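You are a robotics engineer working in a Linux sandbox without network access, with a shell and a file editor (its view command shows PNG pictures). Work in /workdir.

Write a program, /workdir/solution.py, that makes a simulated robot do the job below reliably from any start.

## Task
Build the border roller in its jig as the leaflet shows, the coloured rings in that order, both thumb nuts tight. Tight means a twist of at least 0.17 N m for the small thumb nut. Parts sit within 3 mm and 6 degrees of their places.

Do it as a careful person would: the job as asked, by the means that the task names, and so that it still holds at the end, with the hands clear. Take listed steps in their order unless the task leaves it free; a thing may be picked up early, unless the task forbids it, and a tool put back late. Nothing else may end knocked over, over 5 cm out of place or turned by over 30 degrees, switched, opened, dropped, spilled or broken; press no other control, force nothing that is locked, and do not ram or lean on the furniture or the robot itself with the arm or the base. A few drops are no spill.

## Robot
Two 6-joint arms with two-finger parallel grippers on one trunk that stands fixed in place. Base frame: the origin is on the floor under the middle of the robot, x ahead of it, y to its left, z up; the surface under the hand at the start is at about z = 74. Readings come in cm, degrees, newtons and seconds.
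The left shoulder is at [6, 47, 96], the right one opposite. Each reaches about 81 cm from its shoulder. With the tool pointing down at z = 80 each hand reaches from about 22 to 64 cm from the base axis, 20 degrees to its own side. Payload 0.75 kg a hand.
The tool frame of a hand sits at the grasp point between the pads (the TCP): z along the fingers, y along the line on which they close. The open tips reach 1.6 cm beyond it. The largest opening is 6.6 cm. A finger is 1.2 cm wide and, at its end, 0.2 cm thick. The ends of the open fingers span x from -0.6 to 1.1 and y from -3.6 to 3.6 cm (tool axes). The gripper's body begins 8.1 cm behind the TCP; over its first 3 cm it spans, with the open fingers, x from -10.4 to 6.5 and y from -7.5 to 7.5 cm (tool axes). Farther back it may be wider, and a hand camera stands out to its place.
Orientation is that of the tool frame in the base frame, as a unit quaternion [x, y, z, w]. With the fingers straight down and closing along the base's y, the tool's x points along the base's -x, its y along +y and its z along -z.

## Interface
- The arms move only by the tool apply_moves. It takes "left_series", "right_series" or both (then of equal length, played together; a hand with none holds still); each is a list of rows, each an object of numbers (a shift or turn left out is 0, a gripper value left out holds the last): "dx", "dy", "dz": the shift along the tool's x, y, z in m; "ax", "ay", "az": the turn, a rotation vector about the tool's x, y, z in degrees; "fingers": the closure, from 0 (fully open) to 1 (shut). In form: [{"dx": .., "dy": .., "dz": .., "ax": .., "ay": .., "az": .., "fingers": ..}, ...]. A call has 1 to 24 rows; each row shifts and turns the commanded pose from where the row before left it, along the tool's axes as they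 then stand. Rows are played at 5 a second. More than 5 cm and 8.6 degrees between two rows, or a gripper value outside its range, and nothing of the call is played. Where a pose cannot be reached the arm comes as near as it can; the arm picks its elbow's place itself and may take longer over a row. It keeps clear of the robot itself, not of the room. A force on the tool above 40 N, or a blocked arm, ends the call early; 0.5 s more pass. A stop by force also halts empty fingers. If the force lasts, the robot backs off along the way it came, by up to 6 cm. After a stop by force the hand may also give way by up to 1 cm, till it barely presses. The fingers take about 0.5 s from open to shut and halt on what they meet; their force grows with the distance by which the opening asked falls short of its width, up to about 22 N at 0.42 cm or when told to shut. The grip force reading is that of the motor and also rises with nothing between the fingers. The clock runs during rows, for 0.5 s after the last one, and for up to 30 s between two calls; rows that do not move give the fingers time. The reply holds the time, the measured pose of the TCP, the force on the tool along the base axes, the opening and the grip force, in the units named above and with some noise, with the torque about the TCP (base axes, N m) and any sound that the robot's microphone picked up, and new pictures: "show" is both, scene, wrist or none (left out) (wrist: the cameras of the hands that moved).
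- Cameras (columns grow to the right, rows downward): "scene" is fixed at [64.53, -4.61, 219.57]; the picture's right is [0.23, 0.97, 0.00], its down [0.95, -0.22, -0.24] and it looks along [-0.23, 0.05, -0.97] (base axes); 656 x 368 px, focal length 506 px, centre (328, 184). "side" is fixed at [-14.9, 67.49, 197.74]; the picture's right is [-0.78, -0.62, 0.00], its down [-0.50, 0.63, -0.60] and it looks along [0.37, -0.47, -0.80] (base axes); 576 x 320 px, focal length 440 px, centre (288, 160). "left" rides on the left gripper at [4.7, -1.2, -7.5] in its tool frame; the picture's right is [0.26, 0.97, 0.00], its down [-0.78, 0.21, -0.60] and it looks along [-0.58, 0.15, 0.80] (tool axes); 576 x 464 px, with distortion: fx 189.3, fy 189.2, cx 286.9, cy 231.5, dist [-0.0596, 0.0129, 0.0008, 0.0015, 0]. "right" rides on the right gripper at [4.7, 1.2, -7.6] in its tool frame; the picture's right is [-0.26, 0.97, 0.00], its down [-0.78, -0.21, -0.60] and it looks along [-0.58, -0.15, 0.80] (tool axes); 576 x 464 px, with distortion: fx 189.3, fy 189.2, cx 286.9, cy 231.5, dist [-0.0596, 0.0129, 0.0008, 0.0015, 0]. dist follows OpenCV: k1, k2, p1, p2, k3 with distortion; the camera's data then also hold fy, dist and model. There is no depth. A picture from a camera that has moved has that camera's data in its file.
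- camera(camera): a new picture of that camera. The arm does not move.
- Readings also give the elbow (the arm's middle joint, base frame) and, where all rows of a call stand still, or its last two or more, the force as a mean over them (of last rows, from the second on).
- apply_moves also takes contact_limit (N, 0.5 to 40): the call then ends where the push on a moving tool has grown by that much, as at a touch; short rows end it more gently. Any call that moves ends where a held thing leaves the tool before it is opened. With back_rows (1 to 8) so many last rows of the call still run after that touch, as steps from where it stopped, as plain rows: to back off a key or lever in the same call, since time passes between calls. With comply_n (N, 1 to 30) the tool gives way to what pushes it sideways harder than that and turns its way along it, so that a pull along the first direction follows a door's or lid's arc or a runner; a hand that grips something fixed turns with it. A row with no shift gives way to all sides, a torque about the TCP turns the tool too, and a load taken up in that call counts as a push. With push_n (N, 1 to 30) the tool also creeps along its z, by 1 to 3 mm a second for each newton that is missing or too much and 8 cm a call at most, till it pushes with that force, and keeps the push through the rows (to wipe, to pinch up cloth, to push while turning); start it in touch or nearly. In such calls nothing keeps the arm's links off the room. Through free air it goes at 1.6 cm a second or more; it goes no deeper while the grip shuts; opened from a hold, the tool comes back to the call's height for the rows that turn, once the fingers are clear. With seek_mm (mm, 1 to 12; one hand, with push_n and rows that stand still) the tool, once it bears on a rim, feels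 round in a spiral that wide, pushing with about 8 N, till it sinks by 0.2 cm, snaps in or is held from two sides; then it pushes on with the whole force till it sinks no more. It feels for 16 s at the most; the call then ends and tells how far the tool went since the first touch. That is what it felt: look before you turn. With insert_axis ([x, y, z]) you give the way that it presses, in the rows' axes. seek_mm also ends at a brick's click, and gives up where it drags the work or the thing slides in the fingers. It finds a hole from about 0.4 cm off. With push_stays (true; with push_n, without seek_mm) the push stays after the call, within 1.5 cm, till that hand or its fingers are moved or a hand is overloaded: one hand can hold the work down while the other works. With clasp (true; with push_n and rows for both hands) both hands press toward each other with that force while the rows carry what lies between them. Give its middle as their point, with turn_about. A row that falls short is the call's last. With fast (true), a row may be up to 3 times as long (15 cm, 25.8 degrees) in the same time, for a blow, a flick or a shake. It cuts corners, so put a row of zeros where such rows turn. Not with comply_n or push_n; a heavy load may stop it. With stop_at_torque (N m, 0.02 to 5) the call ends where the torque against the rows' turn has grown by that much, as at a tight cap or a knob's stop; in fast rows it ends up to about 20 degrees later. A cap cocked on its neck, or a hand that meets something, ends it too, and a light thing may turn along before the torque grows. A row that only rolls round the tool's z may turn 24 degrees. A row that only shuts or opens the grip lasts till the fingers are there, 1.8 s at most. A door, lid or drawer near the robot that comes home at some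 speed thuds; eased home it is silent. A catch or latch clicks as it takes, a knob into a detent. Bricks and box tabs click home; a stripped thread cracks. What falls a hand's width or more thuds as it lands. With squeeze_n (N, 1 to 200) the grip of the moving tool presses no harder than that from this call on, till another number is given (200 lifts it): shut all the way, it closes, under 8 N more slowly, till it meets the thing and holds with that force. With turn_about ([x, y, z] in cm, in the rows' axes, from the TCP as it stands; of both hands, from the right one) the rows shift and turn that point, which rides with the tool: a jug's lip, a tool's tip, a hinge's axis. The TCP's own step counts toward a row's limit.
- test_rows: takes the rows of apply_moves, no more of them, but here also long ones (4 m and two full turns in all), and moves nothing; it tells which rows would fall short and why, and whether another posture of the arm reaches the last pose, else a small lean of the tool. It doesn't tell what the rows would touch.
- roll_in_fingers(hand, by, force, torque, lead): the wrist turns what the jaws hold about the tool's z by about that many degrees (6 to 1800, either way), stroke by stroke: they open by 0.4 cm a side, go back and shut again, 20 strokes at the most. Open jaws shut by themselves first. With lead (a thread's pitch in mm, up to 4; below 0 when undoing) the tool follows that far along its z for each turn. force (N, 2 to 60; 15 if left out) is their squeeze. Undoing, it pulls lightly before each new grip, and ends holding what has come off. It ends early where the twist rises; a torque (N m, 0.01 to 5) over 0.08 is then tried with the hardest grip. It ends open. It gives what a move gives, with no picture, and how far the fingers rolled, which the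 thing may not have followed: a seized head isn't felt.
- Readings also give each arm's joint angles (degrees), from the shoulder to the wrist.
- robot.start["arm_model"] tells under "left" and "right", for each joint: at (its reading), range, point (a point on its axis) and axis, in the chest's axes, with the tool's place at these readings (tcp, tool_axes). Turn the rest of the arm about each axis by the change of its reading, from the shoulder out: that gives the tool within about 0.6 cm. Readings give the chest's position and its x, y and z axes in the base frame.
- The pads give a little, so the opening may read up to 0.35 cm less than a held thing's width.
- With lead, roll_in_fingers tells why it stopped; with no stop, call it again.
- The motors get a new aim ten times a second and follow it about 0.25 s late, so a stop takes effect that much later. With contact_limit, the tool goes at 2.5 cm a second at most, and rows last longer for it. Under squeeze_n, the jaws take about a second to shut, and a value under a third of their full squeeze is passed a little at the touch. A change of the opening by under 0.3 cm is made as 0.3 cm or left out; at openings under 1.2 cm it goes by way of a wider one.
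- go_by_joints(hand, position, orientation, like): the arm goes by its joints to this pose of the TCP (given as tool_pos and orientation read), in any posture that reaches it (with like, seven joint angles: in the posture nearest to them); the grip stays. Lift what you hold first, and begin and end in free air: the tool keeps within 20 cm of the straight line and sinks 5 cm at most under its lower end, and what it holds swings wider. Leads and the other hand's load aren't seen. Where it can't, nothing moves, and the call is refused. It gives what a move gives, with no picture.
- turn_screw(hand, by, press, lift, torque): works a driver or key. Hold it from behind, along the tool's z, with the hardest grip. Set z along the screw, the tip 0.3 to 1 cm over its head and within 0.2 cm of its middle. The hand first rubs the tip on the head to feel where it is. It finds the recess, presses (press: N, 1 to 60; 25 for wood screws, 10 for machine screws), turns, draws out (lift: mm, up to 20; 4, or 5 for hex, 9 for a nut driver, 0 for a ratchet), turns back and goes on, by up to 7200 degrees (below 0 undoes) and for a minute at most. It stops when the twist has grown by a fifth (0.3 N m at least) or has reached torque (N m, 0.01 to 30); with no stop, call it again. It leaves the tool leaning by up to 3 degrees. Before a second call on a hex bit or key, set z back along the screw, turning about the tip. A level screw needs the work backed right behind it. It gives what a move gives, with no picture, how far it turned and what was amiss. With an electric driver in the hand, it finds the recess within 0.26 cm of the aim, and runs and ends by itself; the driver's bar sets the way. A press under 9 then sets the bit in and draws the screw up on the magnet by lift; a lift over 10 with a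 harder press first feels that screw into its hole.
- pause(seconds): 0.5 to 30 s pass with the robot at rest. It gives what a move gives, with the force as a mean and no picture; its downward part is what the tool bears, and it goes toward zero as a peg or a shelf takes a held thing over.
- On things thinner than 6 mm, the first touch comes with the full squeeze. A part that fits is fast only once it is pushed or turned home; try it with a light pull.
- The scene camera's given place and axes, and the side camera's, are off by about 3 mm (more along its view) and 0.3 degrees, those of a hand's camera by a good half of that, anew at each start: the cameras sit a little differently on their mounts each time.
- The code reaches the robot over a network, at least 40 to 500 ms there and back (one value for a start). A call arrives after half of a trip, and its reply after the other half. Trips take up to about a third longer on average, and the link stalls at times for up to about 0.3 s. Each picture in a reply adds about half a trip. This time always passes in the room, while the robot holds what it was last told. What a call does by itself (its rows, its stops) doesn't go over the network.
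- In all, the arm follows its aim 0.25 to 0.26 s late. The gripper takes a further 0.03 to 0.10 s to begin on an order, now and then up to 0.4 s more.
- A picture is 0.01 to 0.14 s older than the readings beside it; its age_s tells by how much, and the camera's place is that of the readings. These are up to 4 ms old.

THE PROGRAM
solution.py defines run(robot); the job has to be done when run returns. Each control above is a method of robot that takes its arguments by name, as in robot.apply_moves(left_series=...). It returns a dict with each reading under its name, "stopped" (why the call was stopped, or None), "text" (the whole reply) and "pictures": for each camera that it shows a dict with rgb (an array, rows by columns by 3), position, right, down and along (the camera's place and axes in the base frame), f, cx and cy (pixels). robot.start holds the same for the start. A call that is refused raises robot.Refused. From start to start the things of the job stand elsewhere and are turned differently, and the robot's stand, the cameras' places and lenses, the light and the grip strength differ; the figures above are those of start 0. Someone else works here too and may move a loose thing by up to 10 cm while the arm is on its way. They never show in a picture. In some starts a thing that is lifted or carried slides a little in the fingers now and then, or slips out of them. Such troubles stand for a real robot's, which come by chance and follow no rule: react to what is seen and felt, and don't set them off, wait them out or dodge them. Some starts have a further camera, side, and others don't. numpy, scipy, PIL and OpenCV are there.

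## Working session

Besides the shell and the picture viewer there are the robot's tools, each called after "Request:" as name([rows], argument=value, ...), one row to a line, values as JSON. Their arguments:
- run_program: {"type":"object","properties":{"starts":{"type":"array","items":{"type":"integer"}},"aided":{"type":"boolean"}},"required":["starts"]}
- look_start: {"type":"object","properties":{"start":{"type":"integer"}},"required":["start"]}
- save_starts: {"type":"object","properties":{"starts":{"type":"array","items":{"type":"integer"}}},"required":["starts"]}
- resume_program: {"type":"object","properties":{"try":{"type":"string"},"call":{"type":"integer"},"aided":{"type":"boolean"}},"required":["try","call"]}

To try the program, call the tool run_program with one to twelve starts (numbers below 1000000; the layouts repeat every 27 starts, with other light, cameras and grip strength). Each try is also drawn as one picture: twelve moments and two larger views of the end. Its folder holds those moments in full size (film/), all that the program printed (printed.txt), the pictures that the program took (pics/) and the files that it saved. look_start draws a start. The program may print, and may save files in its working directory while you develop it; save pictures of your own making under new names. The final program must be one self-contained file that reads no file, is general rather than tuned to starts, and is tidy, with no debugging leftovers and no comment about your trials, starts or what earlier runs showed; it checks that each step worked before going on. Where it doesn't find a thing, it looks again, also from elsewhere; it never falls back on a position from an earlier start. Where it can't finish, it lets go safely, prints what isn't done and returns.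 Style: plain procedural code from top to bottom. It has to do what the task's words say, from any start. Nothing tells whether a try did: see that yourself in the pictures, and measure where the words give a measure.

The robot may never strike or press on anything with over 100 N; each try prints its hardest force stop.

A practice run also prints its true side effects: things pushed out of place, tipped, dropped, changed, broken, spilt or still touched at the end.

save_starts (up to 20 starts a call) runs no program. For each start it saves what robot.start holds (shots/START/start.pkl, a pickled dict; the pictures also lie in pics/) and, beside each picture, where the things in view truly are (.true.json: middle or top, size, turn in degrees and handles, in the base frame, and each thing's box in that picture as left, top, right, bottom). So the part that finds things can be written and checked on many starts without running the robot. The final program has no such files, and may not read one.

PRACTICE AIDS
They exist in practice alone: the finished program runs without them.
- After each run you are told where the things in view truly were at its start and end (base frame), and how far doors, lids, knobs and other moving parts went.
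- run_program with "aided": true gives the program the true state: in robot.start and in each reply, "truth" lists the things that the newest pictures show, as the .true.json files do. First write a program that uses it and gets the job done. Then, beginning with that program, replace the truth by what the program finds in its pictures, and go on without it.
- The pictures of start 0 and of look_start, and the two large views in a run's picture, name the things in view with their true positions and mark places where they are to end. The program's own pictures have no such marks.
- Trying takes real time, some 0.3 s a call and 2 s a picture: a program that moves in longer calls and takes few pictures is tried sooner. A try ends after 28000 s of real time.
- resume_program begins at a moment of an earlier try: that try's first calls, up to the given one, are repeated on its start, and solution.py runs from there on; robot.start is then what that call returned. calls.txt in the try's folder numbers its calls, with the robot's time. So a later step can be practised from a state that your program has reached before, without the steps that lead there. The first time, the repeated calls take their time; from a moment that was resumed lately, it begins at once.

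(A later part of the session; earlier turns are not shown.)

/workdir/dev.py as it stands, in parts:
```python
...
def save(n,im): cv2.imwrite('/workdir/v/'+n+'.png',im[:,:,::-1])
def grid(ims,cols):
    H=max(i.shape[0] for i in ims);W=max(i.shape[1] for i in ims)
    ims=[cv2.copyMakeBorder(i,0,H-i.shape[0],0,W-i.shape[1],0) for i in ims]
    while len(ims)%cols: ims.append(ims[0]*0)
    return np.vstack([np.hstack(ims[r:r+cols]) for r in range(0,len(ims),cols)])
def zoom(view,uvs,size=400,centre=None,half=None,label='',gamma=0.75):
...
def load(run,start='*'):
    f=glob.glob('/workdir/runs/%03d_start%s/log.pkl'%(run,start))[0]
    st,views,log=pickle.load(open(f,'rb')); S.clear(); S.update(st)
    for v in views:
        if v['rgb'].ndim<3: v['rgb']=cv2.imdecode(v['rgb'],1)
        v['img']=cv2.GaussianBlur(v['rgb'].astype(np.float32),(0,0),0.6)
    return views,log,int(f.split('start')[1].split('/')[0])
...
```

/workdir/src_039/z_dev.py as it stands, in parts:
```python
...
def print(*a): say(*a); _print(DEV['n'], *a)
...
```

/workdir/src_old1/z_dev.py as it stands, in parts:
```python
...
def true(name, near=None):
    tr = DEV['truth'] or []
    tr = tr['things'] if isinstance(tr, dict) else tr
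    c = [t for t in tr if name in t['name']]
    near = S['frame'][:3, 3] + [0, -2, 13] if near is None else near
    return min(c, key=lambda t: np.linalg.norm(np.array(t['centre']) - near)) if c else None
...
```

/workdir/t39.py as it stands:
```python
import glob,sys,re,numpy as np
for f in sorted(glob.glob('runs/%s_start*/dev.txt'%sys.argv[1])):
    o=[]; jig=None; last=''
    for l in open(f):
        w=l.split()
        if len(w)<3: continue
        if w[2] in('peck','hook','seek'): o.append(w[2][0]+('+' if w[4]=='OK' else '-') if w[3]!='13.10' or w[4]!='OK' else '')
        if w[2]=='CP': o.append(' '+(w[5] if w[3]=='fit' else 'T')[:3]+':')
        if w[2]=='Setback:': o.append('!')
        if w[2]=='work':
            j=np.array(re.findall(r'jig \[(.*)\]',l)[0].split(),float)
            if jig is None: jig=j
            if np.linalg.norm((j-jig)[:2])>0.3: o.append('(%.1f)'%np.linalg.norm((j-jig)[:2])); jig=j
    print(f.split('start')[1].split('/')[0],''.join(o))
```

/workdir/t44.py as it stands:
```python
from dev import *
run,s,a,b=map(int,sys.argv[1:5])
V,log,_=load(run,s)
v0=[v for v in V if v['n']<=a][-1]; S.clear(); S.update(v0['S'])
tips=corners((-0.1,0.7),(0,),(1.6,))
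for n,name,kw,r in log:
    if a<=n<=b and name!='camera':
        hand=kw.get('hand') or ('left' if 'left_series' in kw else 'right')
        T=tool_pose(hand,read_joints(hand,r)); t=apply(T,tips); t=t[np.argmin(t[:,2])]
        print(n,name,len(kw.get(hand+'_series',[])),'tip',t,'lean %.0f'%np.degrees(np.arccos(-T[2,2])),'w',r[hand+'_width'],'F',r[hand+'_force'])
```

Request:
run_program(starts=[26,27,29,30,31,35,37,39,40,42,47,49])

```text
start 26: the program ran to its end; ended at 1633 s after 845 calls; force stops 0; side effects: none; picture: runs/039_start26/film.png
truly, at the start (base frame, cm): white bush middle [32.6, -22.0, 75.3], turned -131.0 degrees; square core middle [61.1, 9.6, 79.1], turned -65.0 degrees; black bar ring middle [46.9, 36.1, 75.3], turned -18.0 degrees; red dot ring middle [62.3, -6.1, 75.3], turned -46.0 degrees; yellow diamond ring middle [33.9, 22.3, 75.4], turned -29.0 degrees; green leaf ring middle [31.5, -38.2, 75.7], turned 9.0 degrees; yellow diamond ring middle [60.8, 25.4, 75.4], turned 22.0 degrees; red dot ring middle [52.6, 10.2, 75.4], turned 0.0 degrees; black bar ring middle [41.4, -15.4, 75.3], turned 125.0 degrees; end disc middle [40.3, -34.5, 75.3], turned -168.0 degrees; white bush middle [47.0, -24.0, 75.3], turned 176.0 degrees; blue side plate middle [55.5, -26.5, 76.0], turned -90.0 degrees; small thumb nut middle [35.0, -12.2, 75.6], turned -2.0 degrees; small thumb nut middle [43.2, -8.0, 75.6], turned 149.0 degrees; blue roller frame middle [49.5, -4.6, 81.4], turned -90.0 degrees; roller work board middle [46.0, -1.0, 76.0], turned -90.0 degrees
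truly, at the end (base frame, cm): white bush middle [49.8, 3.2, 85.2], turned -81.0 degrees; square core middle [49.8, 3.2, 80.5], turned -54.0 degrees; black bar ring middle [49.8, 3.2, 77.1], turned -53.0 degrees; red dot ring middle [49.8, 3.2, 82.6], turned -54.0 degrees; yellow diamond ring middle [49.9, 3.2, 81.6], turned -143.0 degrees; green leaf ring middle [49.8, 3.2, 80.3], turned 127.0 degrees; yellow diamond ring middle [49.8, 3.2, 79.0], turned -53.0 degrees; red dot ring middle [49.8, 3.2, 78.0], turned -53.0 degrees; black bar ring middle [49.8, 3.2, 83.5], turned -144.0 degrees; end disc middle [49.9, 3.2, 84.3], turned -54.0 degrees; blue side plate middle [49.8, 0.8, 86.0], turned -93.0 degrees; small thumb nut middle [49.6, -1.5, 87.0], turned 0.0 degrees; small thumb nut middle [49.8, 3.2, 87.0], turned 130.0 degrees
845 The roller is built and both nuts are tight.
real 2771 s

start 27: the program ran to its end; ended at 1379 s after 652 calls; force stops 0; side effects: none; picture: runs/039_start27/film.png
truly, at the start (base frame, cm): white bush middle [25.6, 6.1, 75.3], turned 26.0 degrees; square core middle [54.8, 15.2, 79.1], turned -169.0 degrees; black bar ring middle [37.7, 40.0, 75.3], turned -55.0 degrees; red dot ring middle [43.1, -15.4, 75.4], turned 57.0 degrees; yellow diamond ring middle [35.1, 30.1, 75.4], turned -162.0 degrees; green leaf ring middle [40.4, -31.3, 75.7], turned -88.0 degrees; yellow diamond ring middle [55.3, 24.4, 75.4], turned 161.0 degrees; red dot ring middle [44.1, 19.2, 75.4], turned 109.0 degrees; black bar ring middle [52.2, -4.3, 75.3], turned -5.0 degrees; end disc middle [55.1, -29.5, 75.3], turned -5.0 degrees; white bush middle [30.4, -6.0, 75.3], turned 118.0 degrees; blue side plate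 middle [50.5, -21.5, 76.0], turned -90.0 degrees; small thumb nut middle [36.7, -7.1, 75.6], turned 26.0 degrees; small thumb nut middle [51.9, -14.0, 75.6], turned -4.0 degrees; blue roller frame middle [44.5, 0.4, 81.4], turned -90.0 degrees; roller work board middle [41.0, 4.0, 76.0], turned -90.0 degrees
truly, at the end (base frame, cm): white bush middle [44.6, 8.2, 85.2], turned 9.0 degrees; square core middle [44.5, 8.2, 80.5], turned -149.0 degrees; black bar ring middle [44.5, 8.2, 83.5], turned 31.0 degrees; red dot ring middle [44.5, 8.2, 82.6], turned 31.0 degrees; yellow diamond ring middle [44.5, 8.2, 81.6], turned 121.0 degrees; green leaf ring middle [44.5, 8.2, 80.3], turned 31.0 degrees; yellow diamond ring middle [44.5, 8.2, 79.0], turned 121.0 degrees; red dot ring middle [44.5, 8.3, 78.0], turned 121.0 degrees; black bar ring middle [44.6, 8.2, 77.1], turned -59.0 degrees; end disc middle [44.5, 8.2, 84.3], turned 120.0 degrees; white bush middle [44.5, 8.2, 75.9], turned 130.0 degrees; blue side plate middle [44.4, 5.9, 86.0], turned -91.0 degrees; small thumb nut middle [44.5, 3.6, 87.0], turned -29.0 degrees; small thumb nut middle [44.6, 8.3, 87.0], turned 44.0 degrees
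652 The roller is built and both nuts are tight.
real 2308 s

start 29: the program ran to its end; ended at 1632 s after 735 calls; force stops 0; side effects: none; picture: runs/039_start29/film.png
truly, at the start (base frame, cm): white bush middle [27.6, -3.5, 75.3], turned -98.0 degrees; square core middle [47.5, 17.9, 79.1], turned -177.0 degrees; black bar ring middle [41.8, 42.2, 75.3], turned -108.0 degrees; red dot ring middle [58.1, -10.6, 75.1], turned -3.0 degrees; yellow diamond ring middle [28.5, 24.9, 75.4], turned 71.0 degrees; green leaf ring middle [28.3, -23.0, 75.7], turned 86.0 degrees; yellow diamond ring middle [52.4, 25.8, 75.4], turned -71.0 degrees; red dot ring middle [39.5, 17.5, 75.4], turned -25.0 degrees; black bar ring middle [37.2, -12.0, 75.3], turned -102.0 degrees; end disc middle [35.1, -31.0, 75.3], turned -164.0 degrees; white bush middle [51.9, 7.9, 75.3], turned 79.0 degrees; blue side plate middle [50.5, -21.5, 76.0], turned -90.0 degrees; small thumb nut middle [29.6, 2.5, 75.6], turned -169.0 degrees; small thumb nut middle [40.2, -4.4, 75.6], turned 2.0 degrees; blue roller frame middle [44.5, 0.4, 81.4], turned -90.0 degrees; roller work board middle [41.0, 4.0, 76.0], turned -90.0 degrees
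truly, at the end (base frame, cm): white bush middle [44.7, 8.2, 75.9], turned -93.0 degrees; square core middle [44.7, 8.2, 80.5], turned 107.0 degrees; black bar ring middle [44.7, 8.2, 83.5], turned 108.0 degrees; red dot ring middle [44.7, 8.2, 82.6], turned 18.0 degrees; yellow diamond ring middle [44.6, 8.2, 81.6], turned -72.0 degrees; green leaf ring middle [44.6, 8.2, 80.3], turned 108.0 degrees; yellow diamond ring middle [44.6, 8.2, 79.0], turned -162.0 degrees; red dot ring middle [44.6, 8.2, 78.0], turned -162.0 degrees; black bar ring middle [44.7, 8.2, 77.1], turned -163.0 degrees; end disc middle [44.7, 8.2, 84.3], turned -72.0 degrees; white bush middle [44.7, 8.2, 85.2], turned -127.0 degrees; blue side plate middle [44.6, 5.8, 86.0], turned -92.0 degrees; small thumb nut middle [44.7, 8.2, 87.0], turned 121.0 degrees; small thumb nut middle [44.5, 3.5, 87.0], turned -30.0 degrees
735 The roller is built and both nuts are tight.
real 2510 s

start 30: the program ran to its end; ended at 2517 s after 1011 calls; force stops 0; side effects: br nut0 on the floor; picture: runs/039_start30/film.png
truly, at the start (base frame, cm): white bush middle [33.5, -16.4, 74.4], turned -54.0 degrees; square core middle [59.5, 12.5, 79.1], turned -90.0 degrees; black bar ring middle [53.2, 33.5, 75.3], turned -165.0 degrees; red dot ring middle [64.5, -17.2, 75.4], turned -126.0 degrees; yellow diamond ring middle [37.7, 24.0, 75.4], turned -4.0 degrees; green leaf ring middle [37.9, -32.4, 75.7], turned -87.0 degrees; yellow diamond ring middle [59.4, 20.7, 75.4], turned 139.0 degrees; red dot ring middle [48.2, 11.2, 75.4], turned -3.0 degrees; black bar ring middle [38.4, -7.7, 75.3], turned -145.0 degrees; end disc middle [47.7, -35.1, 75.3], turned -56.0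 degrees; white bush middle [62.4, 3.0, 75.3], turned 69.0 degrees; blue side plate middle [60.5, -26.5, 76.0], turned -90.0 degrees; small thumb nut middle [47.9, -19.3, 75.6], turned 59.0 degrees; small thumb nut middle [53.6, -20.5, 75.6], turned 127.0 degrees; blue roller frame middle [54.5, -4.6, 81.4], turned -90.0 degrees; roller work board middle [51.0, -1.0, 76.0], turned -90.0 degrees
truly, at the end (base frame, cm): 
129 Setback: the fingers missed the black ring
186 Setback: the fingers missed the red ring
704 Setback: the nut has slipped in the right hand
737 Setback: the nut is out of reach
770 Setback: the nut is out of reach
805 Setback: the nut is not on the frame
838 Setback: the nut is out of reach
873 Setback: the nut is not on the frame
906 Setback: the nut is out of reach
939 Setback: the nut is out of reach
973 Setback: the nut is out of reach
1008 Setback: the nut is not on the frame
1011 Not done: fit the nut, tighten a nut.
real 2928 s

start 31: the program ran to its end; ended at 1742 s after 785 calls; force stops 0; side effects: none; picture: runs/039_start31/film.png
truly, at the start (base frame, cm): white bush middle [34.6, 24.1, 75.0], turned 159.0 degrees; square core middle [59.9, 10.7, 79.1], turned 11.0 degrees; black bar ring middle [51.4, 36.8, 75.3], turned -48.0 degrees; red dot ring middle [53.1, -18.9, 75.4], turned -64.0 degrees; yellow diamond ring middle [37.3, 18.0, 75.4], turned -167.0 degrees; green leaf ring middle [36.6, -36.6, 75.7], turned -32.0 degrees; yellow diamond ring middle [66.0, 21.0, 75.4], turned 169.0 degrees; red dot ring middle [50.7, 11.4, 75.4], turned 154.0 degrees; black bar ring middle [38.7, -18.5, 75.3], turned 113.0 degrees; end disc middle [55.3, -34.3, 75.3], turned 9.0 degrees; white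 bush middle [66.0, -18.0, 75.3], turned 149.0 degrees; blue side plate middle [60.5, -26.5, 76.0], turned -90.0 degrees; small thumb nut middle [45.7, -9.3, 75.6], turned -134.0 degrees; small thumb nut middle [66.4, -11.7, 75.6], turned -44.0 degrees; blue roller frame middle [54.5, -4.6, 81.4], turned -90.0 degrees; roller work board middle [51.0, -1.0, 76.0], turned -90.0 degrees
truly, at the end (base frame, cm): white bush middle [54.9, 3.5, 75.9], turned -48.0 degrees; square core middle [54.9, 3.5, 80.5], turned 54.0 degrees; black bar ring middle [54.9, 3.5, 77.1], turned -124.0 degrees; red dot ring middle [54.9, 3.5, 82.6], turned -36.0 degrees; yellow diamond ring middle [54.9, 3.5, 81.6], turned -126.0 degrees; green leaf ring middle [54.9, 3.4, 80.3], turned 54.0 degrees; yellow diamond ring middle [54.9, 3.4, 79.0], turned 144.0 degrees; red dot ring middle [54.9, 3.5, 78.0], turned 146.0 degrees; black bar ring middle [54.8, 3.4, 83.5], turned 144.0 degrees; end disc middle [54.9, 3.4, 84.3], turned 54.0 degrees; white bush middle [54.9, 3.4, 85.2], turned 167.0 degrees; blue side plate middle [54.8, 1.1, 86.0], turned 88.0 degrees; small thumb nut middle [54.7, -1.2, 87.0], turned -128.0 degrees; small thumb nut middle [54.9, 3.5, 87.0], turned -36.0 degrees
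260 Setback: the red ring is not where it was
371 Setback: the end disc has slipped in the left hand
785 The roller is built and both nuts are tight.
real 2739 s

start 35: the program ran to its end; ended at 1553 s after 771 calls; force stops 0; side effects: none; picture: runs/039_start35/film.png
truly, at the start (base frame, cm): white bush middle [28.8, -5.6, 74.4], turned 24.0 degrees; square core middle [61.0, 8.5, 79.1], turned -168.0 degrees; black bar ring middle [47.3, 33.1, 75.3], turned -17.0 degrees; red dot ring middle [57.2, -12.9, 75.4], turned -23.0 degrees; yellow diamond ring middle [40.1, 25.6, 75.4], turned 2.0 degrees; green leaf ring middle [33.2, -38.2, 75.7], turned -37.0 degrees; yellow diamond ring middle [60.9, 21.2, 75.4], turned 136.0 degrees; red dot ring middle [44.5, 12.5, 75.4], turned -25.0 degrees; black bar ring middle [35.2, -18.8, 75.3], turned 72.0 degrees; end disc middle [41.5, -31.2, 75.3], turned -5.0 degrees; white bush middle [43.5, -19.5, 75.3], turned -145.0 degrees; blue side plate middle [55.5, -26.5, 76.0], turned -90.0 degrees; small thumb nut middle [43.7, -12.3, 75.6], turned 76.0 degrees; small thumb nut middle [33.2, 0.1, 75.6], turned 69.0 degrees; blue roller frame middle [49.5, -4.6, 81.4], turned -90.0 degrees; roller work board middle [46.0, -1.0, 76.0], turned -90.0 degrees
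truly, at the end (base frame, cm): white bush middle [49.7, 3.4, 85.2], turned -10.0 degrees; square core middle [49.7, 3.4, 80.5], turned -156.0 degrees; black bar ring middle [49.7, 3.4, 77.1], turned -159.0 degrees; red dot ring middle [49.6, 3.5, 82.6], turned -66.0 degrees; yellow diamond ring middle [49.6, 3.4, 81.6], turned 24.0 degrees; green leaf ring middle [49.6, 3.5, 80.3], turned -66.0 degrees; yellow diamond ring middle [49.6, 3.5, 79.0], turned 114.0 degrees; red dot ring middle [49.6, 3.4, 78.0], turned -66.0 degrees; black bar ring middle [49.6, 3.4, 83.5], turned 24.0 degrees; end disc middle [49.6, 3.5, 84.3], turned 114.0 degrees; white bush middle [49.7, 3.4, 75.9], turned -122.0 degrees; blue side plate middle [49.7, 1.0, 86.0], turned -89.0 degrees; small thumb nut middle [49.7, 3.4, 87.0], turned 87.0 degrees; small thumb nut middle [49.7, -1.3, 87.0], turned 46.0 degrees
292 Setback: the fingers missed the red ring
771 The roller is built and both nuts are tight.
real 2505 s

start 37: the program ran to its end; ended at 1668 s after 735 calls; force stops 0; side effects: none; picture: runs/039_start37/film.png
truly, at the start (base frame, cm): white bush middle [30.8, 7.0, 75.3], turned 23.0 degrees; square core middle [52.5, 16.3, 79.1], turned 140.0 degrees; black bar ring middle [45.3, 38.5, 75.3], turned 79.0 degrees; red dot ring middle [33.9, -0.7, 75.4], turned -137.0 degrees; yellow diamond ring middle [30.1, 27.4, 75.4], turned -19.0 degrees; green leaf ring middle [43.2, -32.9, 75.7], turned 50.0 degrees; yellow diamond ring middle [63.2, 24.5, 75.1], turned 87.0 degrees; red dot ring middle [44.9, 15.1, 75.4], turned -168.0 degrees; black bar ring middle [59.5, -3.7, 75.3], turned -112.0 degrees; end disc middle [33.2, -33.9,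 75.3], turned -138.0 degrees; white bush middle [49.8, -19.8, 75.3], turned -37.0 degrees; blue side plate middle [55.5, -21.5, 76.0], turned -90.0 degrees; small thumb nut middle [56.4, 4.1, 75.6], turned -108.0 degrees; small thumb nut middle [38.8, -8.4, 75.6], turned -118.0 degrees; blue roller frame middle [49.5, 0.4, 81.4], turned -90.0 degrees; roller work board middle [46.0, 4.0, 76.0], turned -90.0 degrees
truly, at the end (base frame, cm): white bush middle [49.7, 8.2, 75.9], turned 72.0 degrees; square core middle [49.7, 8.3, 80.5], turned -137.0 degrees; black bar ring middle [49.8, 8.3, 77.1], turned 43.0 degrees; red dot ring middle [49.7, 8.3, 78.0], turned -137.0 degrees; yellow diamond ring middle [49.7, 8.3, 79.0], turned 43.0 degrees; green leaf ring middle [49.7, 8.3, 80.3], turned 133.0 degrees; yellow diamond ring middle [49.7, 8.3, 81.6], turned -47.0 degrees; red dot ring middle [49.7, 8.3, 82.6], turned -137.0 degrees; black bar ring middle [49.7, 8.2, 83.5], turned -136.0 degrees; end disc middle [49.7, 8.2, 84.3], turned -137.0 degrees; white bush middle [49.7, 8.3, 85.2], turned 55.0 degrees; blue side plate middle [49.6, 5.9, 86.0], turned -92.0 degrees; small thumb nut middle [49.7, 8.2, 87.0], turned -126.0 degrees; small thumb nut middle [49.5, 3.5, 87.0], turned 143.0 degrees
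192 Setback: the green ring is not where it was
360 Setback: the end disc has slipped in the right hand
735 The roller is built and both nuts are tight.
real 2647 s

start 39: the program ran to its end; ended at 1668 s after 836 calls; force stops 0; side effects: none; picture: runs/039_start39/film.png
truly, at the start (base frame, cm): white bush middle [28.1, 28.6, 74.4], turned -162.0 degrees; square core middle [61.3, 10.6, 79.1], turned 156.0 degrees; black bar ring middle [43.9, 36.3, 75.3], turned 147.0 degrees; red dot ring middle [57.8, -16.7, 75.4], turned 58.0 degrees; yellow diamond ring middle [39.1, 22.2, 75.4], turned -85.0 degrees; green leaf ring middle [36.5, -33.5, 75.7], turned -30.0 degrees; yellow diamond ring middle [62.7, 21.6, 75.2], turned 90.0 degrees; red dot ring middle [46.5, 14.1, 75.4], turned 131.0 degrees; black bar ring middle [61.7, -6.1, 75.3], turned -78.0 degrees; end disc middle [53.5, -34.2, 75.3], turned -10.0 degrees; white bush middle [36.5, 1.0, 75.3], turned -90.0 degrees; blue side plate middle [55.5, -26.5, 76.0], turned -90.0 degrees; small thumb nut middle [34.1, -3.3, 75.6], turned 101.0 degrees; small thumb nut middle [47.3, -23.6, 75.6], turned -110.0 degrees; blue roller frame middle [49.5, -4.6, 81.4], turned -90.0 degrees; roller work board middle [46.0, -1.0, 76.0], turned -90.0 degrees
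truly, at the end (base frame, cm): white bush middle [49.8, 3.2, 85.2], turned 122.0 degrees; square core middle [49.8, 3.2, 80.5], turned 140.0 degrees; black bar ring middle [49.8, 3.1, 77.1], turned 139.0 degrees; red dot ring middle [49.8, 3.1, 82.6], turned 49.0 degrees; yellow diamond ring middle [49.8, 3.1, 79.0], turned -41.0 degrees; green leaf ring middle [49.8, 3.1, 80.3], turned 49.0 degrees; yellow diamond ring middle [49.7, 3.2, 81.6], turned -41.0 degrees; red dot ring middle [49.8, 3.1, 78.0], turned 139.0 degrees; black bar ring middle [49.8, 3.1, 83.5], turned -41.0 degrees; end disc middle [49.8, 3.2, 84.3], turned 140.0 degrees; white bush middle [49.8, 3.1, 75.9], turned -57.0 degrees; blue side plate middle [49.7, 0.8, 86.0], turned -91.0 degrees; small thumb nut middle [49.6, -1.5, 87.0], turned 119.0 degrees; small thumb nut middle [49.8, 3.2, 87.0], turned -65.0 degrees
836 The roller is built and both nuts are tight.
real 2824 s

start 40: the program ran to its end; ended at 1351 s after 658 calls; force stops 0; side effects: none; picture: runs/039_start40/film.png
truly, at the start (base frame, cm): white bush middle [28.0, -11.7, 74.4], turned 18.0 degrees; square core middle [54.5, 12.5, 79.1], turned -90.0 degrees; black bar ring middle [46.3, 36.4, 75.3], turned -154.0 degrees; red dot ring middle [45.0, -20.0, 75.4], turned -77.0 degrees; yellow diamond ring middle [34.4, 24.9, 75.4], turned 160.0 degrees; green leaf ring middle [50.0, -36.2, 75.7], turned 89.0 degrees; yellow diamond ring middle [57.5, 21.5, 75.4], turned 151.0 degrees; red dot ring middle [44.5, 12.5, 75.4], turned -25.0 degrees; black bar ring middle [35.4, -20.9, 75.3], turned 78.0 degrees; end disc middle [49.1, -28.2, 75.3], turned 72.0 degrees; white bush middle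 [36.5, -2.0, 75.3], turned -33.0 degrees; blue side plate middle [55.5, -26.5, 76.0], turned -90.0 degrees; small thumb nut middle [64.4, -19.8, 74.7], turned -113.0 degrees; small thumb nut middle [40.9, -8.4, 75.6], turned -115.0 degrees; blue roller frame middle [49.5, -4.6, 81.4], turned -90.0 degrees; roller work board middle [46.0, -1.0, 76.0], turned -90.0 degrees
truly, at the end (base frame, cm): white bush middle [50.1, 3.1, 85.2], turned -126.0 degrees; square core middle [50.1, 3.1, 80.5], turned -136.0 degrees; black bar ring middle [50.1, 3.1, 77.1], turned 46.0 degrees; red dot ring middle [50.1, 3.1, 82.6], turned 44.0 degrees; yellow diamond ring middle [50.1, 3.2, 81.6], turned 44.0 degrees; green leaf ring middle [50.1, 3.1, 80.3], turned -136.0 degrees; yellow diamond ring middle [50.1, 3.2, 79.0], turned 134.0 degrees; red dot ring middle [50.1, 3.1, 78.0], turned -133.0 degrees; black bar ring middle [50.1, 3.1, 83.5], turned 44.0 degrees; end disc middle [50.1, 3.1, 84.3], turned 45.0 degrees; white bush middle [50.1, 3.1, 75.9], turned -51.0 degrees; blue side plate middle [49.9, 0.7, 86.0], turned -92.0 degrees; small thumb nut middle [50.1, 3.2, 87.0], turned -73.0 degrees; small thumb nut middle [49.9, -1.5, 87.0], turned -122.0 degrees
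49 Setback: the core is not where it was
658 The roller is built and both nuts are tight.
real 2108 s

start 42: the program ran to its end; ended at 1538 s after 806 calls; force stops 0; side effects: none; picture: runs/039_start42/film.png
truly, at the start (base frame, cm): white bush middle [27.8, 0.7, 75.3], turned 5.0 degrees; square core middle [50.4, 4.2, 79.1], turned 175.0 degrees; black bar ring middle [37.2, 16.6, 75.3], turned 36.0 degrees; red dot ring middle [50.4, -14.2, 75.4], turned -11.0 degrees; yellow diamond ring middle [28.6, 18.0, 75.4], turned -99.0 degrees; green leaf ring middle [32.2, -39.3, 75.7], turned 112.0 degrees; yellow diamond ring middle [49.9, 18.5, 75.4], turned 7.0 degrees; red dot ring middle [37.9, 4.1, 75.4], turned 84.0 degrees; black bar ring middle [33.3, -21.1, 75.3], turned 86.0 degrees; end disc middle [58.3, -37.9, 75.0], turned -167.0 degrees; white bush middle [52.1, -22.3, 75.3], turned 76.0 degrees; blue side plate middle [50.5, -31.5, 76.0], turned -90.0 degrees; small thumb nut middle [58.9, -18.3, 74.7], turned 7.0 degrees; small thumb nut middle [44.1, -25.8, 75.6], turned -143.0 degrees; blue roller frame middle [44.5, -9.6, 81.4], turned -90.0 degrees; roller work board middle [41.0, -6.0, 76.0], turned -90.0 degrees
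truly, at the end (base frame, cm): square core middle [45.4, -1.9, 80.5], turned -151.0 degrees; black bar ring middle [45.4, -1.9, 77.1], turned -60.0 degrees; red dot ring middle [45.4, -1.9, 82.6], turned -61.0 degrees; yellow diamond ring middle [45.3, -1.9, 81.6], turned -61.0 degrees; green leaf ring middle [45.4, -1.9, 80.3], turned -151.0 degrees; yellow diamond ring middle [45.3, -1.9, 79.0], turned -61.0 degrees; red dot ring middle [45.4, -1.9, 78.0], turned 31.0 degrees; black bar ring middle [45.4, -1.9, 83.5], turned -150.0 degrees; end disc middle [45.4, -1.9, 84.3], turned -61.0 degrees; white bush middle [45.3, -1.9, 85.2], turned -14.0 degrees; blue side plate middle [45.3, -4.2, 86.0], turned -93.0 degrees; small thumb nut middle [45.1, -6.6, 87.0], turned 19.0 degrees; small thumb nut middle [45.4, -1.9, 87.0], turned -67.0 degrees
806 The roller is built and both nuts are tight.
real 2613 s

start 47: the program ran to its end; ended at 1982 s after 872 calls; force stops 0; side effects: none; picture: runs/039_start47/film.png
truly, at the start (base frame, cm): white bush middle [28.5, 13.6, 74.4], turned -117.0 degrees; square core middle [57.4, 13.0, 79.1], turned 109.0 degrees; black bar ring middle [55.0, 28.1, 75.3], turned 92.0 degrees; red dot ring middle [61.6, -9.5, 75.4], turned 164.0 degrees; yellow diamond ring middle [37.6, 25.4, 75.4], turned -87.0 degrees; green leaf ring middle [34.5, -36.4, 75.7], turned -59.0 degrees; yellow diamond ring middle [62.8, 21.2, 75.2], turned -82.0 degrees; red dot ring middle [44.6, 9.0, 75.4], turned -178.0 degrees; black bar ring middle [59.6, -0.3, 75.3], turned -30.0 degrees; end disc middle [52.3, -37.3, 75.3], turned 134.0 degrees; white bush middle [55.7, -14.5, 75.3], turned -77.0 degrees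; blue side plate middle [55.5, -26.5, 76.0], turned -90.0 degrees; small thumb nut middle [44.4, -9.1, 75.6], turned -62.0 degrees; small thumb nut middle [34.9, -23.1, 75.6], turned 59.0 degrees; blue roller frame middle [49.5, -4.6, 81.4], turned -90.0 degrees; roller work board middle [46.0, -1.0, 76.0], turned -90.0 degrees
truly, at the end (base frame, cm): white bush middle [49.7, 3.3, 85.2], turned 150.0 degrees; square core middle [49.7, 3.3, 80.5], turned 143.0 degrees; black bar ring middle [49.7, 3.3, 83.5], turned 53.0 degrees; red dot ring middle [49.7, 3.3, 82.6], turned 143.0 degrees; yellow diamond ring middle [49.7, 3.3, 79.0], turned -126.0 degrees; green leaf ring middle [49.7, 3.3, 80.3], turned 54.0 degrees; yellow diamond ring middle [49.7, 3.4, 81.6], turned -37.0 degrees; red dot ring middle [49.7, 3.3, 78.0], turned 144.0 degrees; black bar ring middle [49.7, 3.3, 77.1], turned -37.0 degrees; end disc middle [49.7, 3.3, 84.3], turned -127.0 degrees; white bush middle [49.7, 3.3, 75.9], turned -26.0 degrees; blue side plate middle [49.7, 1.0, 86.0], turned -93.0 degrees; small thumb nut middle [49.6, -1.4, 87.0], turned -48.0 degrees; small thumb nut middle [49.7, 3.3, 87.0], turned 116.0 degrees
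127 Setback: the black ring is not where it was
189 Setback: the yellow ring is not where it was
872 The roller is built and both nuts are tight.
real 3196 s

start 49: the program ran to its end; ended at 1689 s after 798 calls; force stops 0; side effects: none; picture: runs/039_start49/film.png
truly, at the start (base frame, cm): white bush middle [48.3, 38.7, 75.3], turned 102.0 degrees; square core middle [64.4, 9.3, 79.1], turned -21.0 degrees; black bar ring middle [55.6, 27.7, 75.3], turned -36.0 degrees; red dot ring middle [61.5, -8.8, 75.4], turned 11.0 degrees; yellow diamond ring middle [40.0, 24.4, 75.4], turned 151.0 degrees; green leaf ring middle [39.0, -33.6, 75.7], turned 46.0 degrees; yellow diamond ring middle [66.5, 25.2, 75.4], turned -90.0 degrees; red dot ring middle [51.8, 14.6, 75.4], turned 77.0 degrees; black bar ring middle [42.2, -10.4, 75.3], turned 84.0 degrees; end disc middle [54.2, -38.2, 75.3], turned 46.0 degrees; white bush middle [40.4, -3.2, 75.3], turned 153.0 degrees; blue side plate middle [60.5, -26.5, 76.0], turned -90.0 degrees; small thumb nut middle [49.5, -16.7, 75.6], turned -49.0 degrees; small thumb nut middle [57.0, -18.8, 75.6], turned -62.0 degrees; blue roller frame middle [54.5, -4.6, 81.4], turned -90.0 degrees; roller work board middle [51.0, -1.0, 76.0], turned -90.0 degrees
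truly, at the end (base frame, cm): white bush middle [55.2, 3.1, 85.2], turned 126.0 degrees; square core middle [55.2, 3.1, 80.5], turned -44.0 degrees; black bar ring middle [55.2, 3.1, 77.1], turned -42.0 degrees; red dot ring middle [55.2, 3.1, 82.6], turned -44.0 degrees; yellow diamond ring middle [55.2, 3.1, 81.6], turned 46.0 degrees; green leaf ring middle [55.2, 3.1, 80.3], turned 46.0 degrees; yellow diamond ring middle [55.2, 3.1, 79.0], turned -134.0 degrees; red dot ring middle [55.2, 3.1, 78.0], turned 48.0 degrees; black bar ring middle [55.2, 3.1, 83.5], turned 47.0 degrees; end disc middle [55.2, 3.1, 84.3], turned 46.0 degrees; white bush middle [55.2, 3.0, 75.9], turned 161.0 degrees; blue side plate middle [55.1, 0.7, 86.0], turned -92.0 degrees; small thumb nut middle [55.2, 3.0, 87.0], turned -148.0 degrees; small thumb nut middle [55.0, -1.7, 87.0], turned -91.0 degrees
798 The roller is built and both nuts are tight.
real 2832 s
```

```bash
cd /workdir && python t39.py 039 && awk '$1>=680 && $1<=745' runs/039_start30/dev.txt | grep -v fit_loose | cut -c1-200; python t44.py 39 30 692 708
```

```text
26  bus:p-p+ cor:p+ bla:h+ red:h-h+ yel:h+ gre:h-h+ yel:h-h-h-h-h-h-h-s+ red:h+ bla:h-h+ end:h+ bus:p-p+ sid: nut:p-p- nut: nut:p- T:
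27  bus:p+ cor:p-p-p-s+ bla:h-h+ red:h+ yel:h+ gre:h+ yel:h+ red:h+ bla:h+ end:h-h+ bus:p-p+ sid: nut: nut: nut: T:
29  bus:p+ cor:p+ bla:h+ red:h-h+ yel:h+ gre:h+ yel:h-h+ red:h+ bla:h+ end:h+ bus:p+ sid: nut: nut: nut: T:
30  bus:p-p+ cor:p+ bla: bla:! bla:h-h-h+ red:! red:(0.3)h+ yel:h-h+ gre:h+ yel:h-h+ red:h+ bla:h+ end:h+ bus:p+ sid:p-p-p- nut:p- nut: nut:! nut:! nut:! nut:! nut:! nut:! nut:! nut:! nut:! nut:!
31  bus:p+ cor:p+ bla:h+ red:h+ yel:h-h-h-h+ gre:h+ yel:h+ red:! red:h-h+ bla:h+ end:! end: bus:p-p+ sid: nut:p- nut:(0.3) nut: T:
35  bus:p-p+ cor:p-p-p-s+ bla:h+ red:h+ yel:h+ gre:h+ yel:h-h-h-h-h+ red:! red:h+ bla:h+ end:h+ bus:p+ sid: nut:p-p- nut: nut: T:(0.3)
37  bus:p+ cor:p+ bla: bla:h+ red:h-h+ yel:h+ gre:! gre:h+ yel:h-h-h-h+ red:h+ bla:h+ end:! end:h-p+h+ bus:p-p-p-p+ sid: nut: nut: nut:p- T:
39  bus:p+ cor:p-p-p-p-s+ bla:h-h+ red:h-h-h-h+ yel:h-h+ gre:h+ yel:h-h+ red:h+ bla:h+ end:h+ bus:p-p-p-p-p+ sid: nut: nut: nut: T:
40  bus:p+ cor:! cor:p-p-p-s+(0.3) bla:h+ red:h+ yel:h-h+ gre:h+ yel:h-h+ red:h+ bla:h+ end:h+ bus:p-p+ sid: nut: nut: nut: T:(0.3)
42  bus:p+ cor:p-p+ bla:h+ red:h-h+ yel:h-h+ gre:h-h+ yel:h+ red:h+ bla:h+ end:h+ bus:p-p-p-s+ sid:p- nut:p- nut:(0.3) nut:p-p-p- T:(0.4)
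47  bus:p-p+ cor:p-p+ bla:! bla:h-h+ red:h+ yel:! yel:h+ gre:h-h-h-h+ yel:h+ red:h+ bla:h+ end:h+ bus:p-p-p-s+ sid:p-p-p- nut: nut: nut:p- T:
49  bus:p+ cor:p+ bla: bla:h+ red:h-h+ yel:h-h+ gre:h+ yel:h+ red:h-h+ bla:h-h+ end:h+ bus:p-p+ sid:p-p-p- nut: nut: nut: T:(0.3)
 684 1319    felt [ 0.02  0.   -0.03  0.01 -0.03 -0.05 -0.01  0.01  0.03  0.13  0.28]
 686 1325      work 0.61 moved [ 0.06  0.02 -0.04 -0.23] jig [51.46 -1.25 74.97]
 686 1325      nut 0.08
 688 1328    felt [0.41]
 690 1331      work 0.60 moved [-0.    0.   -0.01 -0.03] jig [51.45 -1.24 74.97]
 690 1331      nut 0.08
 691 1332 CP fit the nut real 2023
 691 1332  plan nut 0.74 right [ 48.31 -19.41  74.86]
 692 1338      again 0.70 [ 0.06 -0.05 -0.02 -0.07 -0.03  0.  ]
 694 1340      again 0.72 [ 0.05 -0.07  0.07 -0.05 -0.09  0.  ]
 702 1350      held 0.63 [-0.01 -0.01  0.01 -0.01  0.03  0.01]
 702 1350  took 2.24 32.70 [ 0.02 -0.01 -0.11  0.25  0.04  0.03]
 703 1353    TEXT ['heard: thud', 'stopped in row 11 (right hand): the held thing left the tool; the commanded pose is now the measured one']
 704 1354    TEXT ['heard: thud, thud']
 704 1354 Setback: the nut has slipped in the right hand
 704 1354 CP fit the nut real 2042
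 706 1360  list 1 False 13
 707 1364  list 2 False 13
 708 1370  list 3 False 13
 715 1391  list 10 False 13
 723 1417  list 17 False 13
 730 1444  list 23 False 13
 737 1472  list 29 False 13
 737 1472  fallen nut 0.33 (array([52.17, -3.87, 75.89]), array([-0.99,  0.12, -0.03]))
 737 1472  plan nut 0.00 None None
 737 1472  move nut 0.00 None [52.86 -3.96 75.91]
 737 1472  move nut 0.00 None [52.86 -3.96 75.91]
 737 1472 Setback: the nut is out of reach
 737 1472 CP fit the nut real 2134
 739 1488  list 1 False 13
 740 1492  list 2 False 13
 741 1498  list 3 False 13
692 apply_moves 17 tip [ 48.43 -19.58  79.71] lean 40 w 3.35 F [1.2, 0.4, 2.6]
693 go_by_joints 0 tip [ 48.43 -19.58  79.71] lean 40 w 3.35 F [-2.6, -0.4, -0.5]
694 apply_moves 5 tip [ 48.79 -19.34  77.92] lean 39 w 3.35 F [-4.6, -2.2, 2.5]
695 apply_moves 2 tip [ 48.36 -19.44  77.91] lean 40 w 3.35 F [9.5, 3.3, -3.6]
696 apply_moves 6 tip [ 48.74 -19.37  75.89] lean 40 w 3.35 F [-7.9, -1.4, 1.7]
697 apply_moves 2 tip [ 48.5  -19.43  75.49] lean 40 w 3.35 F [0.9, 0.6, 1.4]
698 apply_moves 1 tip [ 48.4  -19.52  75.3 ] lean 40 w 3.35 F [-3.3, -0.4, 1.2]
699 apply_moves 2 tip [ 48.37 -19.53  75.33] lean 40 w 3.35 F [3.1, 1.6, -4.6]
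700 apply_moves 1 tip [ 48.34 -19.52  75.35] lean 40 w 3.35 F [4.3, 0.3, -3.6]
701 apply_moves 2 tip [ 48.37 -19.51  75.38] lean 40 w 2.24 F [6.2, 2.2, 0.6]
702 apply_moves 5 tip [ 48.49 -19.56  78.41] lean 39 w 2.24 F [9.4, 2.5, -4.4]
703 apply_moves 24 tip [ 48.99 -18.77  93.82] lean 37 w 0.0 F [4.3, 1.8, 1.0]
704 go_by_joints 0 tip [ 48.99 -18.77  93.82] lean 37 w 0.0 F [-0.3, -0.2, -0.9]
705 apply_moves 2 tip [ 48.99 -18.77  93.84] lean 37 w 3.1 F [-1.4, -0.7, -1.5]
706 apply_moves 21 tip [ 40.07 -24.75  94.87] lean 0 w 6.59 F [6.4, 3.5, 0.4]
707 apply_moves 14 tip [ 38.73 -15.68  94.93] lean 0 w 6.59 F [-4.9, -4.4, -1.2]
708 apply_moves 23 tip [ 47.67 -28.65  94.66] lean 0 w 6.59 F [0.6, 1.1, 1.4]
```

View /workdir/runs/039_start30/film.png

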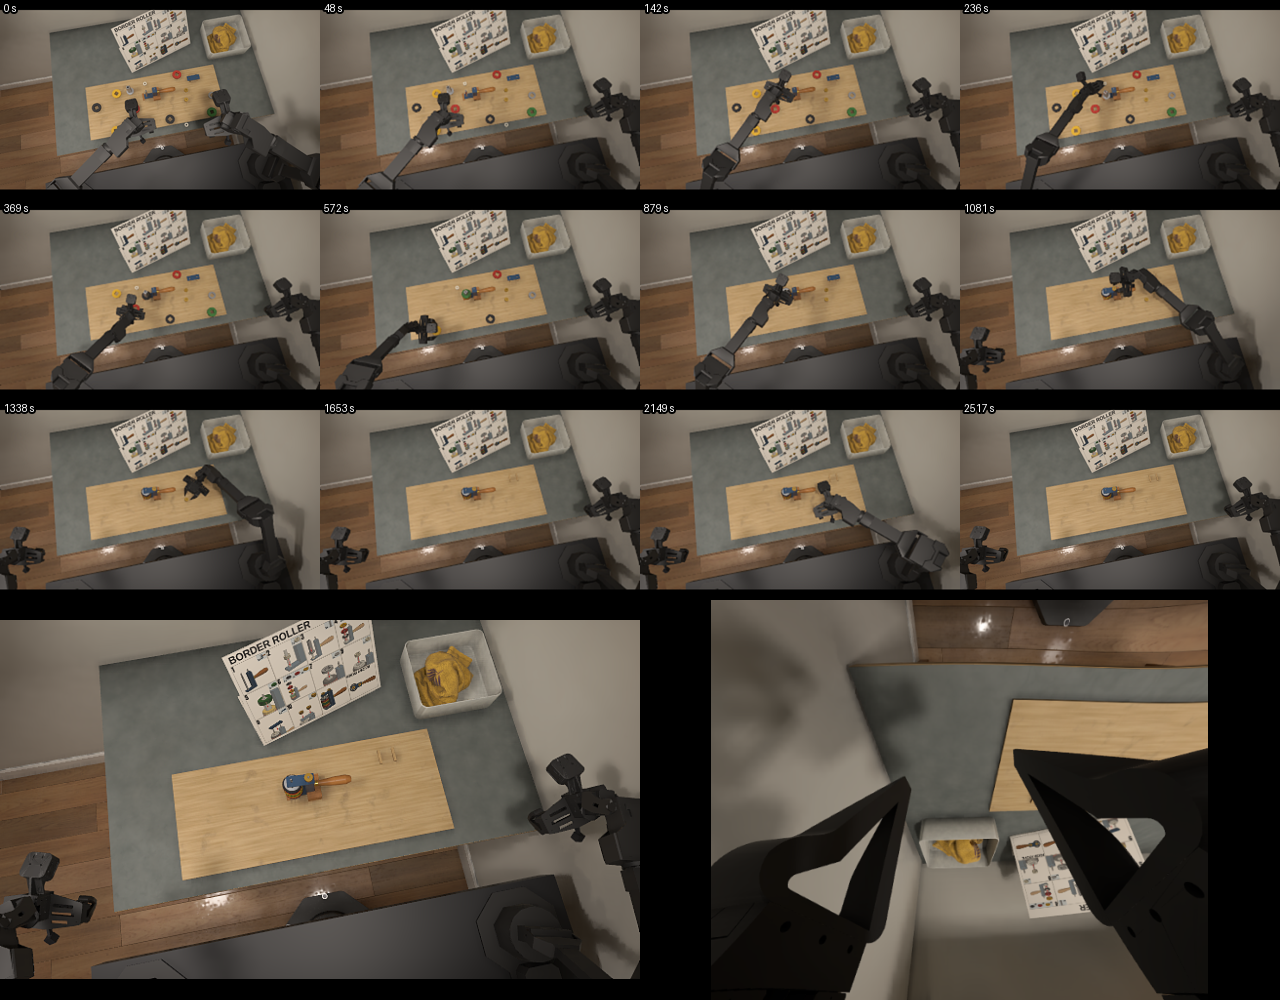

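```bash
cd /workdir && for x in "30 115 140" "30 172 196" "35 278 300"; do set -- $x; echo "== $1"; awk -v a=$2 -v b=$3 '$1>=a && $1<=b' runs/039_start$1/dev.txt | grep -v "fit_loose\|low \|past " | cut -c1-150; done; python t44.py 39 30 121 129;  python t44.py 39 30 178 186; python t44.py 39 35 284 292
```

```text
== 30
 121  255      again 0.74 [-0.01 -0.94  0.04 -0.01 -0.07  0.  ]
 121  255 CP fit the black ring real 408
 122  256  plan black ring 0.98 left [38.75 -7.63 75.06]
 124  267      again 0.55 [ 0.   -0.01  0.03  0.17  0.26 -0.87]
 126  270      again 0.54 [ 0.02 -0.05 -0.04  0.16  0.06 -0.34]
 129  274 Setback: the fingers missed the black ring
 129  274 CP fit the black ring real 422
 131  284  list 1 True 14
 131  284  plan black ring 0.84 left [53.55 33.48 75.06]
 133  294      fit_fallen black ring 0.35 [53.54 33.63 76.09] [-0.25  0.33  0.91]
 133  294      again 0.49 [ 0.03 -0.02  0.13  0.34 -0.13  0.81]
 135  298      again 0.54 [ 0.   -0.06 -0.06  0.15 -0.06 -0.04]
== 30
 172  354      held 0.55 [ 0.06  0.04 -0.15 -0.12  0.17 -0.47]
 175  362      work 0.62 moved [-0.2   0.02  0.02  1.9 ] jig [51.45 -1.17 74.96]
 175  362      axle 0.38 [-0.02  0.07 -0.  ]
 175  362      colour 0.69
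 175  362 CP fit the red ring real 540
 175  362  plan red ring 0.91 left [48.54 11.22 75.09]
 176  366      again 0.69 [ 0.03  0.02  0.09 -0.06  0.06 -1.18]
 178  369      again 0.64 [ 0.02 -0.02 -0.    0.01 -0.03  0.82]
 186  379 Setback: the fingers missed the red ring
 186  379 CP fit the red ring real 563
 187  382  list 1 True 14
 187  382  plan red ring 0.87 left [43.62 12.23 75.04]
 188  386      again 0.72 [ 0.02 -0.02  0.13 -0.03 -0.03 -1.47]
 190  389      again 0.65 [-0.01 -0.01  0.   -0.11 -0.01 -0.44]
== 35
 278  546      held 0.75 [ 0.12 -0.01 -0.17  0.4   0.43 -0.1 ]
 281  552      work 0.43 moved [-0.08  0.14  0.17  0.38] jig [46.91 -0.16 75.02]
 281  552      axle 0.63 [-0.05  0.01  0.  ]
 281  552      colour 0.91
 281  552 CP fit the red ring real 768
 281  552  plan red ring 0.00 None None
 283  564      again 0.65 [-0.08  0.05  0.14  0.    0.1   0.14]
 285  567      again 0.66 [ 0.01 -0.01 -0.05 -0.03  0.07 -0.32]
 292  575 Setback: the fingers missed the red ring
 292  575 CP fit the red ring real 787
 293  577  list 1 True 14
 293  577  plan red ring 0.00 None None
 294  584      again 0.58 [ 0.03  0.04  0.05 -0.02  0.01  0.09]
 296  587      again 0.62 [-0.   -0.01 -0.04  0.03 -0.03 -0.22]
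121 apply_moves 5 tip [61.5   8.68 79.73] lean 53 w 0.0 F [7.3, -3.9, -5.3]
122 apply_moves 2 tip [61.49  8.7  79.82] lean 53 w 3.1 F [7.8, -3.0, -5.0]
123 apply_moves 24 tip [38.74 -7.63 89.42] lean 30 w 6.59 F [0.1, -0.3, 2.5]
124 apply_moves 7 tip [38.64 -7.74 79.74] lean 30 w 6.59 F [-0.8, -0.4, 2.6]
125 go_by_joints 0 tip [38.66 -7.76 79.73] lean 30 w 6.59 F [3.2, -2.7, -1.2]
126 apply_moves 6 tip [38.83 -7.8  77.12] lean 30 w 6.59 F [-2.7, 4.8, 3.1]
127 apply_moves 4 tip [38.9  -8.01 76.06] lean 30 w 6.59 F [-1.0, 1.7, 1.8]
128 apply_moves 2 tip [38.87 -7.98 75.9 ] lean 30 w 6.59 F [-1.0, 0.7, 2.4]
129 apply_moves 5 tip [38.99 -8.08 79.92] lean 30 w 6.59 F [2.4, -2.6, -4.5]
178 apply_moves 6 tip [48.48 11.23 77.39] lean 30 w 6.45 F [0.7, -0.9, 1.9]
179 apply_moves 5 tip [48.8  11.13 75.86] lean 31 w 6.45 F [-3.2, 3.1, 2.3]
180 apply_moves 2 tip [48.68 11.32 75.46] lean 30 w 6.45 F [0.2, 0.1, 2.9]
181 apply_moves 1 tip [48.69 11.32 75.46] lean 30 w 6.43 F [0.7, -0.5, 6.6]
182 apply_moves 1 tip [48.7  11.32 75.46] lean 30 w 6.43 F [-0.8, 1.3, 7.3]
183 apply_moves 1 tip [48.7  11.32 75.46] lean 30 w 6.43 F [0.1, 1.4, 8.1]
184 apply_moves 2 tip [48.37 11.   75.43] lean 30 w 0.0 F [-1.1, 2.5, 4.8]
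185 apply_moves 2 tip [48.88 11.73 75.46] lean 30 w 3.05 F [-1.8, 4.2, 7.2]
186 apply_moves 5 tip [48.57 11.14 79.51] lean 30 w 3.1 F [1.5, -1.7, -4.2]
284 go_by_joints 0 tip [ 58.04 -12.13  81.11] lean 10 w 6.56 F [0.0, 1.0, -1.3]
285 apply_moves 7 tip [ 57.85 -12.2   76.9 ] lean 10 w 6.56 F [2.2, 0.0, 2.8]
286 apply_moves 4 tip [ 57.8  -12.21  75.3 ] lean 10 w 6.56 F [-0.1, -0.8, 2.1]
287 apply_moves 2 tip [ 58.   -12.38  75.09] lean 10 w 6.56 F [-9.9, -6.0, 2.4]
288 apply_moves 2 tip [ 58.17 -12.28  75.1 ] lean 10 w 6.56 F [2.3, 0.0, 0.3]
289 apply_moves 2 tip [ 57.89 -12.54  75.  ] lean 10 w 6.56 F [13.2, 9.0, -3.4]
290 apply_moves 2 tip [ 57.91 -12.52  75.  ] lean 10 w 6.56 F [-8.0, -5.8, 2.5]
291 apply_moves 2 tip [ 57.9  -12.46  74.99] lean 10 w 6.56 F [-8.7, -5.2, 1.8]
292 apply_moves 5 tip [ 57.84 -12.36  78.77] lean 10 w 6.56 F [1.1, 1.0, -3.7]
```

```bash
cd /workdir && sed -n '/CP fit the side plate/,/CP fit the nut/p' runs/039_start31/dev.txt | grep -v "fit_loose\|low \|past " | cut -c1-150 | head -30; python - <<'EOF'
from dev import *
import re
ims=[]
for s in (31,27):
    L=open('runs/039_start%d/dev.txt'%s).read()
    L=L[L.index('CP fit the side plate'):L.index('CP fit the nut')]
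    ns=[int(l.split()[0]) for l in L.split('\n')[1:] if ' again ' in l or ' axle ' in l]
    V,log,_=load(39,s)
    for n in (ns[0],ns[-1]):
        v=[v for v in V if v['n']==n][0]
        ims.append(zoom(v,[],400,centre=np.array([287,170.]),half=90,label='%d %d'%(s,n)))
save('a',grid(ims,4))
EOF
ls v | head -50; grep -o '"name": "blue side plate"[^}]*' shots/0/pics/000_scene.true.json | head -3; python -c "
import json
d=json.load(open('/workdir/shots/0/pics/000_scene.true.json'))
print(d.keys()); print([t for t in d['things'] if 'plate' in str(t)])"
```

```text
 408  874 CP fit the side plate real 1127
 408  874  plan side plate 0.30 right [ 60.63 -26.27  75.78]
 410  882      again 0.73 [ 0.05  0.1  -0.   -0.13 -0.    0.05]
 412  885      again 0.84 [-0.03  0.02  0.03 -0.19  0.05 -0.02]
 420  896      held 0.80 [-0.   -0.03  0.   -0.12 -0.08 -0.02]
 420  896  took 2.87 32.40 [-0.01 -0.03  0.06 -0.21 -0.1  -0.  ]
 422  904      held 0.80 [-0.01 -0.01  0.01 -0.11 -0.06  0.02]
 427  912      again 0.74 [-0.   -0.02 -0.04 -0.04  0.07 -0.1 ]
 427  912  put down right [43.39 -0.58 74.9 ]
 427  912  plan side plate 0.76 left [43.47 -0.52 74.97]
 429  923      again 0.86 [-0.11  0.09 -0.14 -0.13 -0.3  -0.09]
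 431  926      again 0.77 [-0.    0.    0.05  0.06  0.04  0.01]
 439  938      held 0.65 [ 0.01  0.17  0.04 -0.04  0.03 -0.25]
 439  938  took 2.87 33.40 [-0.02  0.17  0.1  -0.06 -0.15 -0.24]
 441  948      held 0.78 [ 0.01 -0.03 -0.01 -0.14 -0.02  0.16]
 441  948      work 0.60 moved [ 0.12  0.03 -0.06 -0.62] jig [51.45 -0.64 74.88]
 448  958    peck 13.10 OK f0.01 l-0.05 z-0.84 t-0.4,0.4 y-0.5 hd -45
 449  958      held 0.76 [ 0.06 -0.08 -0.07  0.39 -0.02 -0.08]
 452  964      work 0.53 moved [-0.09  0.05  0.02 -2.12] jig [51.21 -0.56 74.89]
 452  964      axle 0.82 [0.   0.05 0.04]
 452  964      colour 0.87
 452  964 CP fit the nut real 1222
a.png
leaf0.png
leaf1.png
scenes0.png
scenes1.png
scenes2.png
"name": "blue side plate", "centre": [50.5, -21.5, 76.0], "size": [7.6, 3.0, 0.6], "yaw": -90.0, "tilt": 0, "foot_top_z": [75.7, 76.3], "box": [244, 266, 273, 282]
dict_keys(['time_s', 'things'])
[{'name': 'blue side plate', 'centre': [50.5, -21.5, 76.0], 'size': [7.6, 3.0, 0.6], 'yaw': -90.0, 'tilt': 0, 'foot_top_z': [75.7, 76.3], 'box': [244, 266, 273, 282]}]
```

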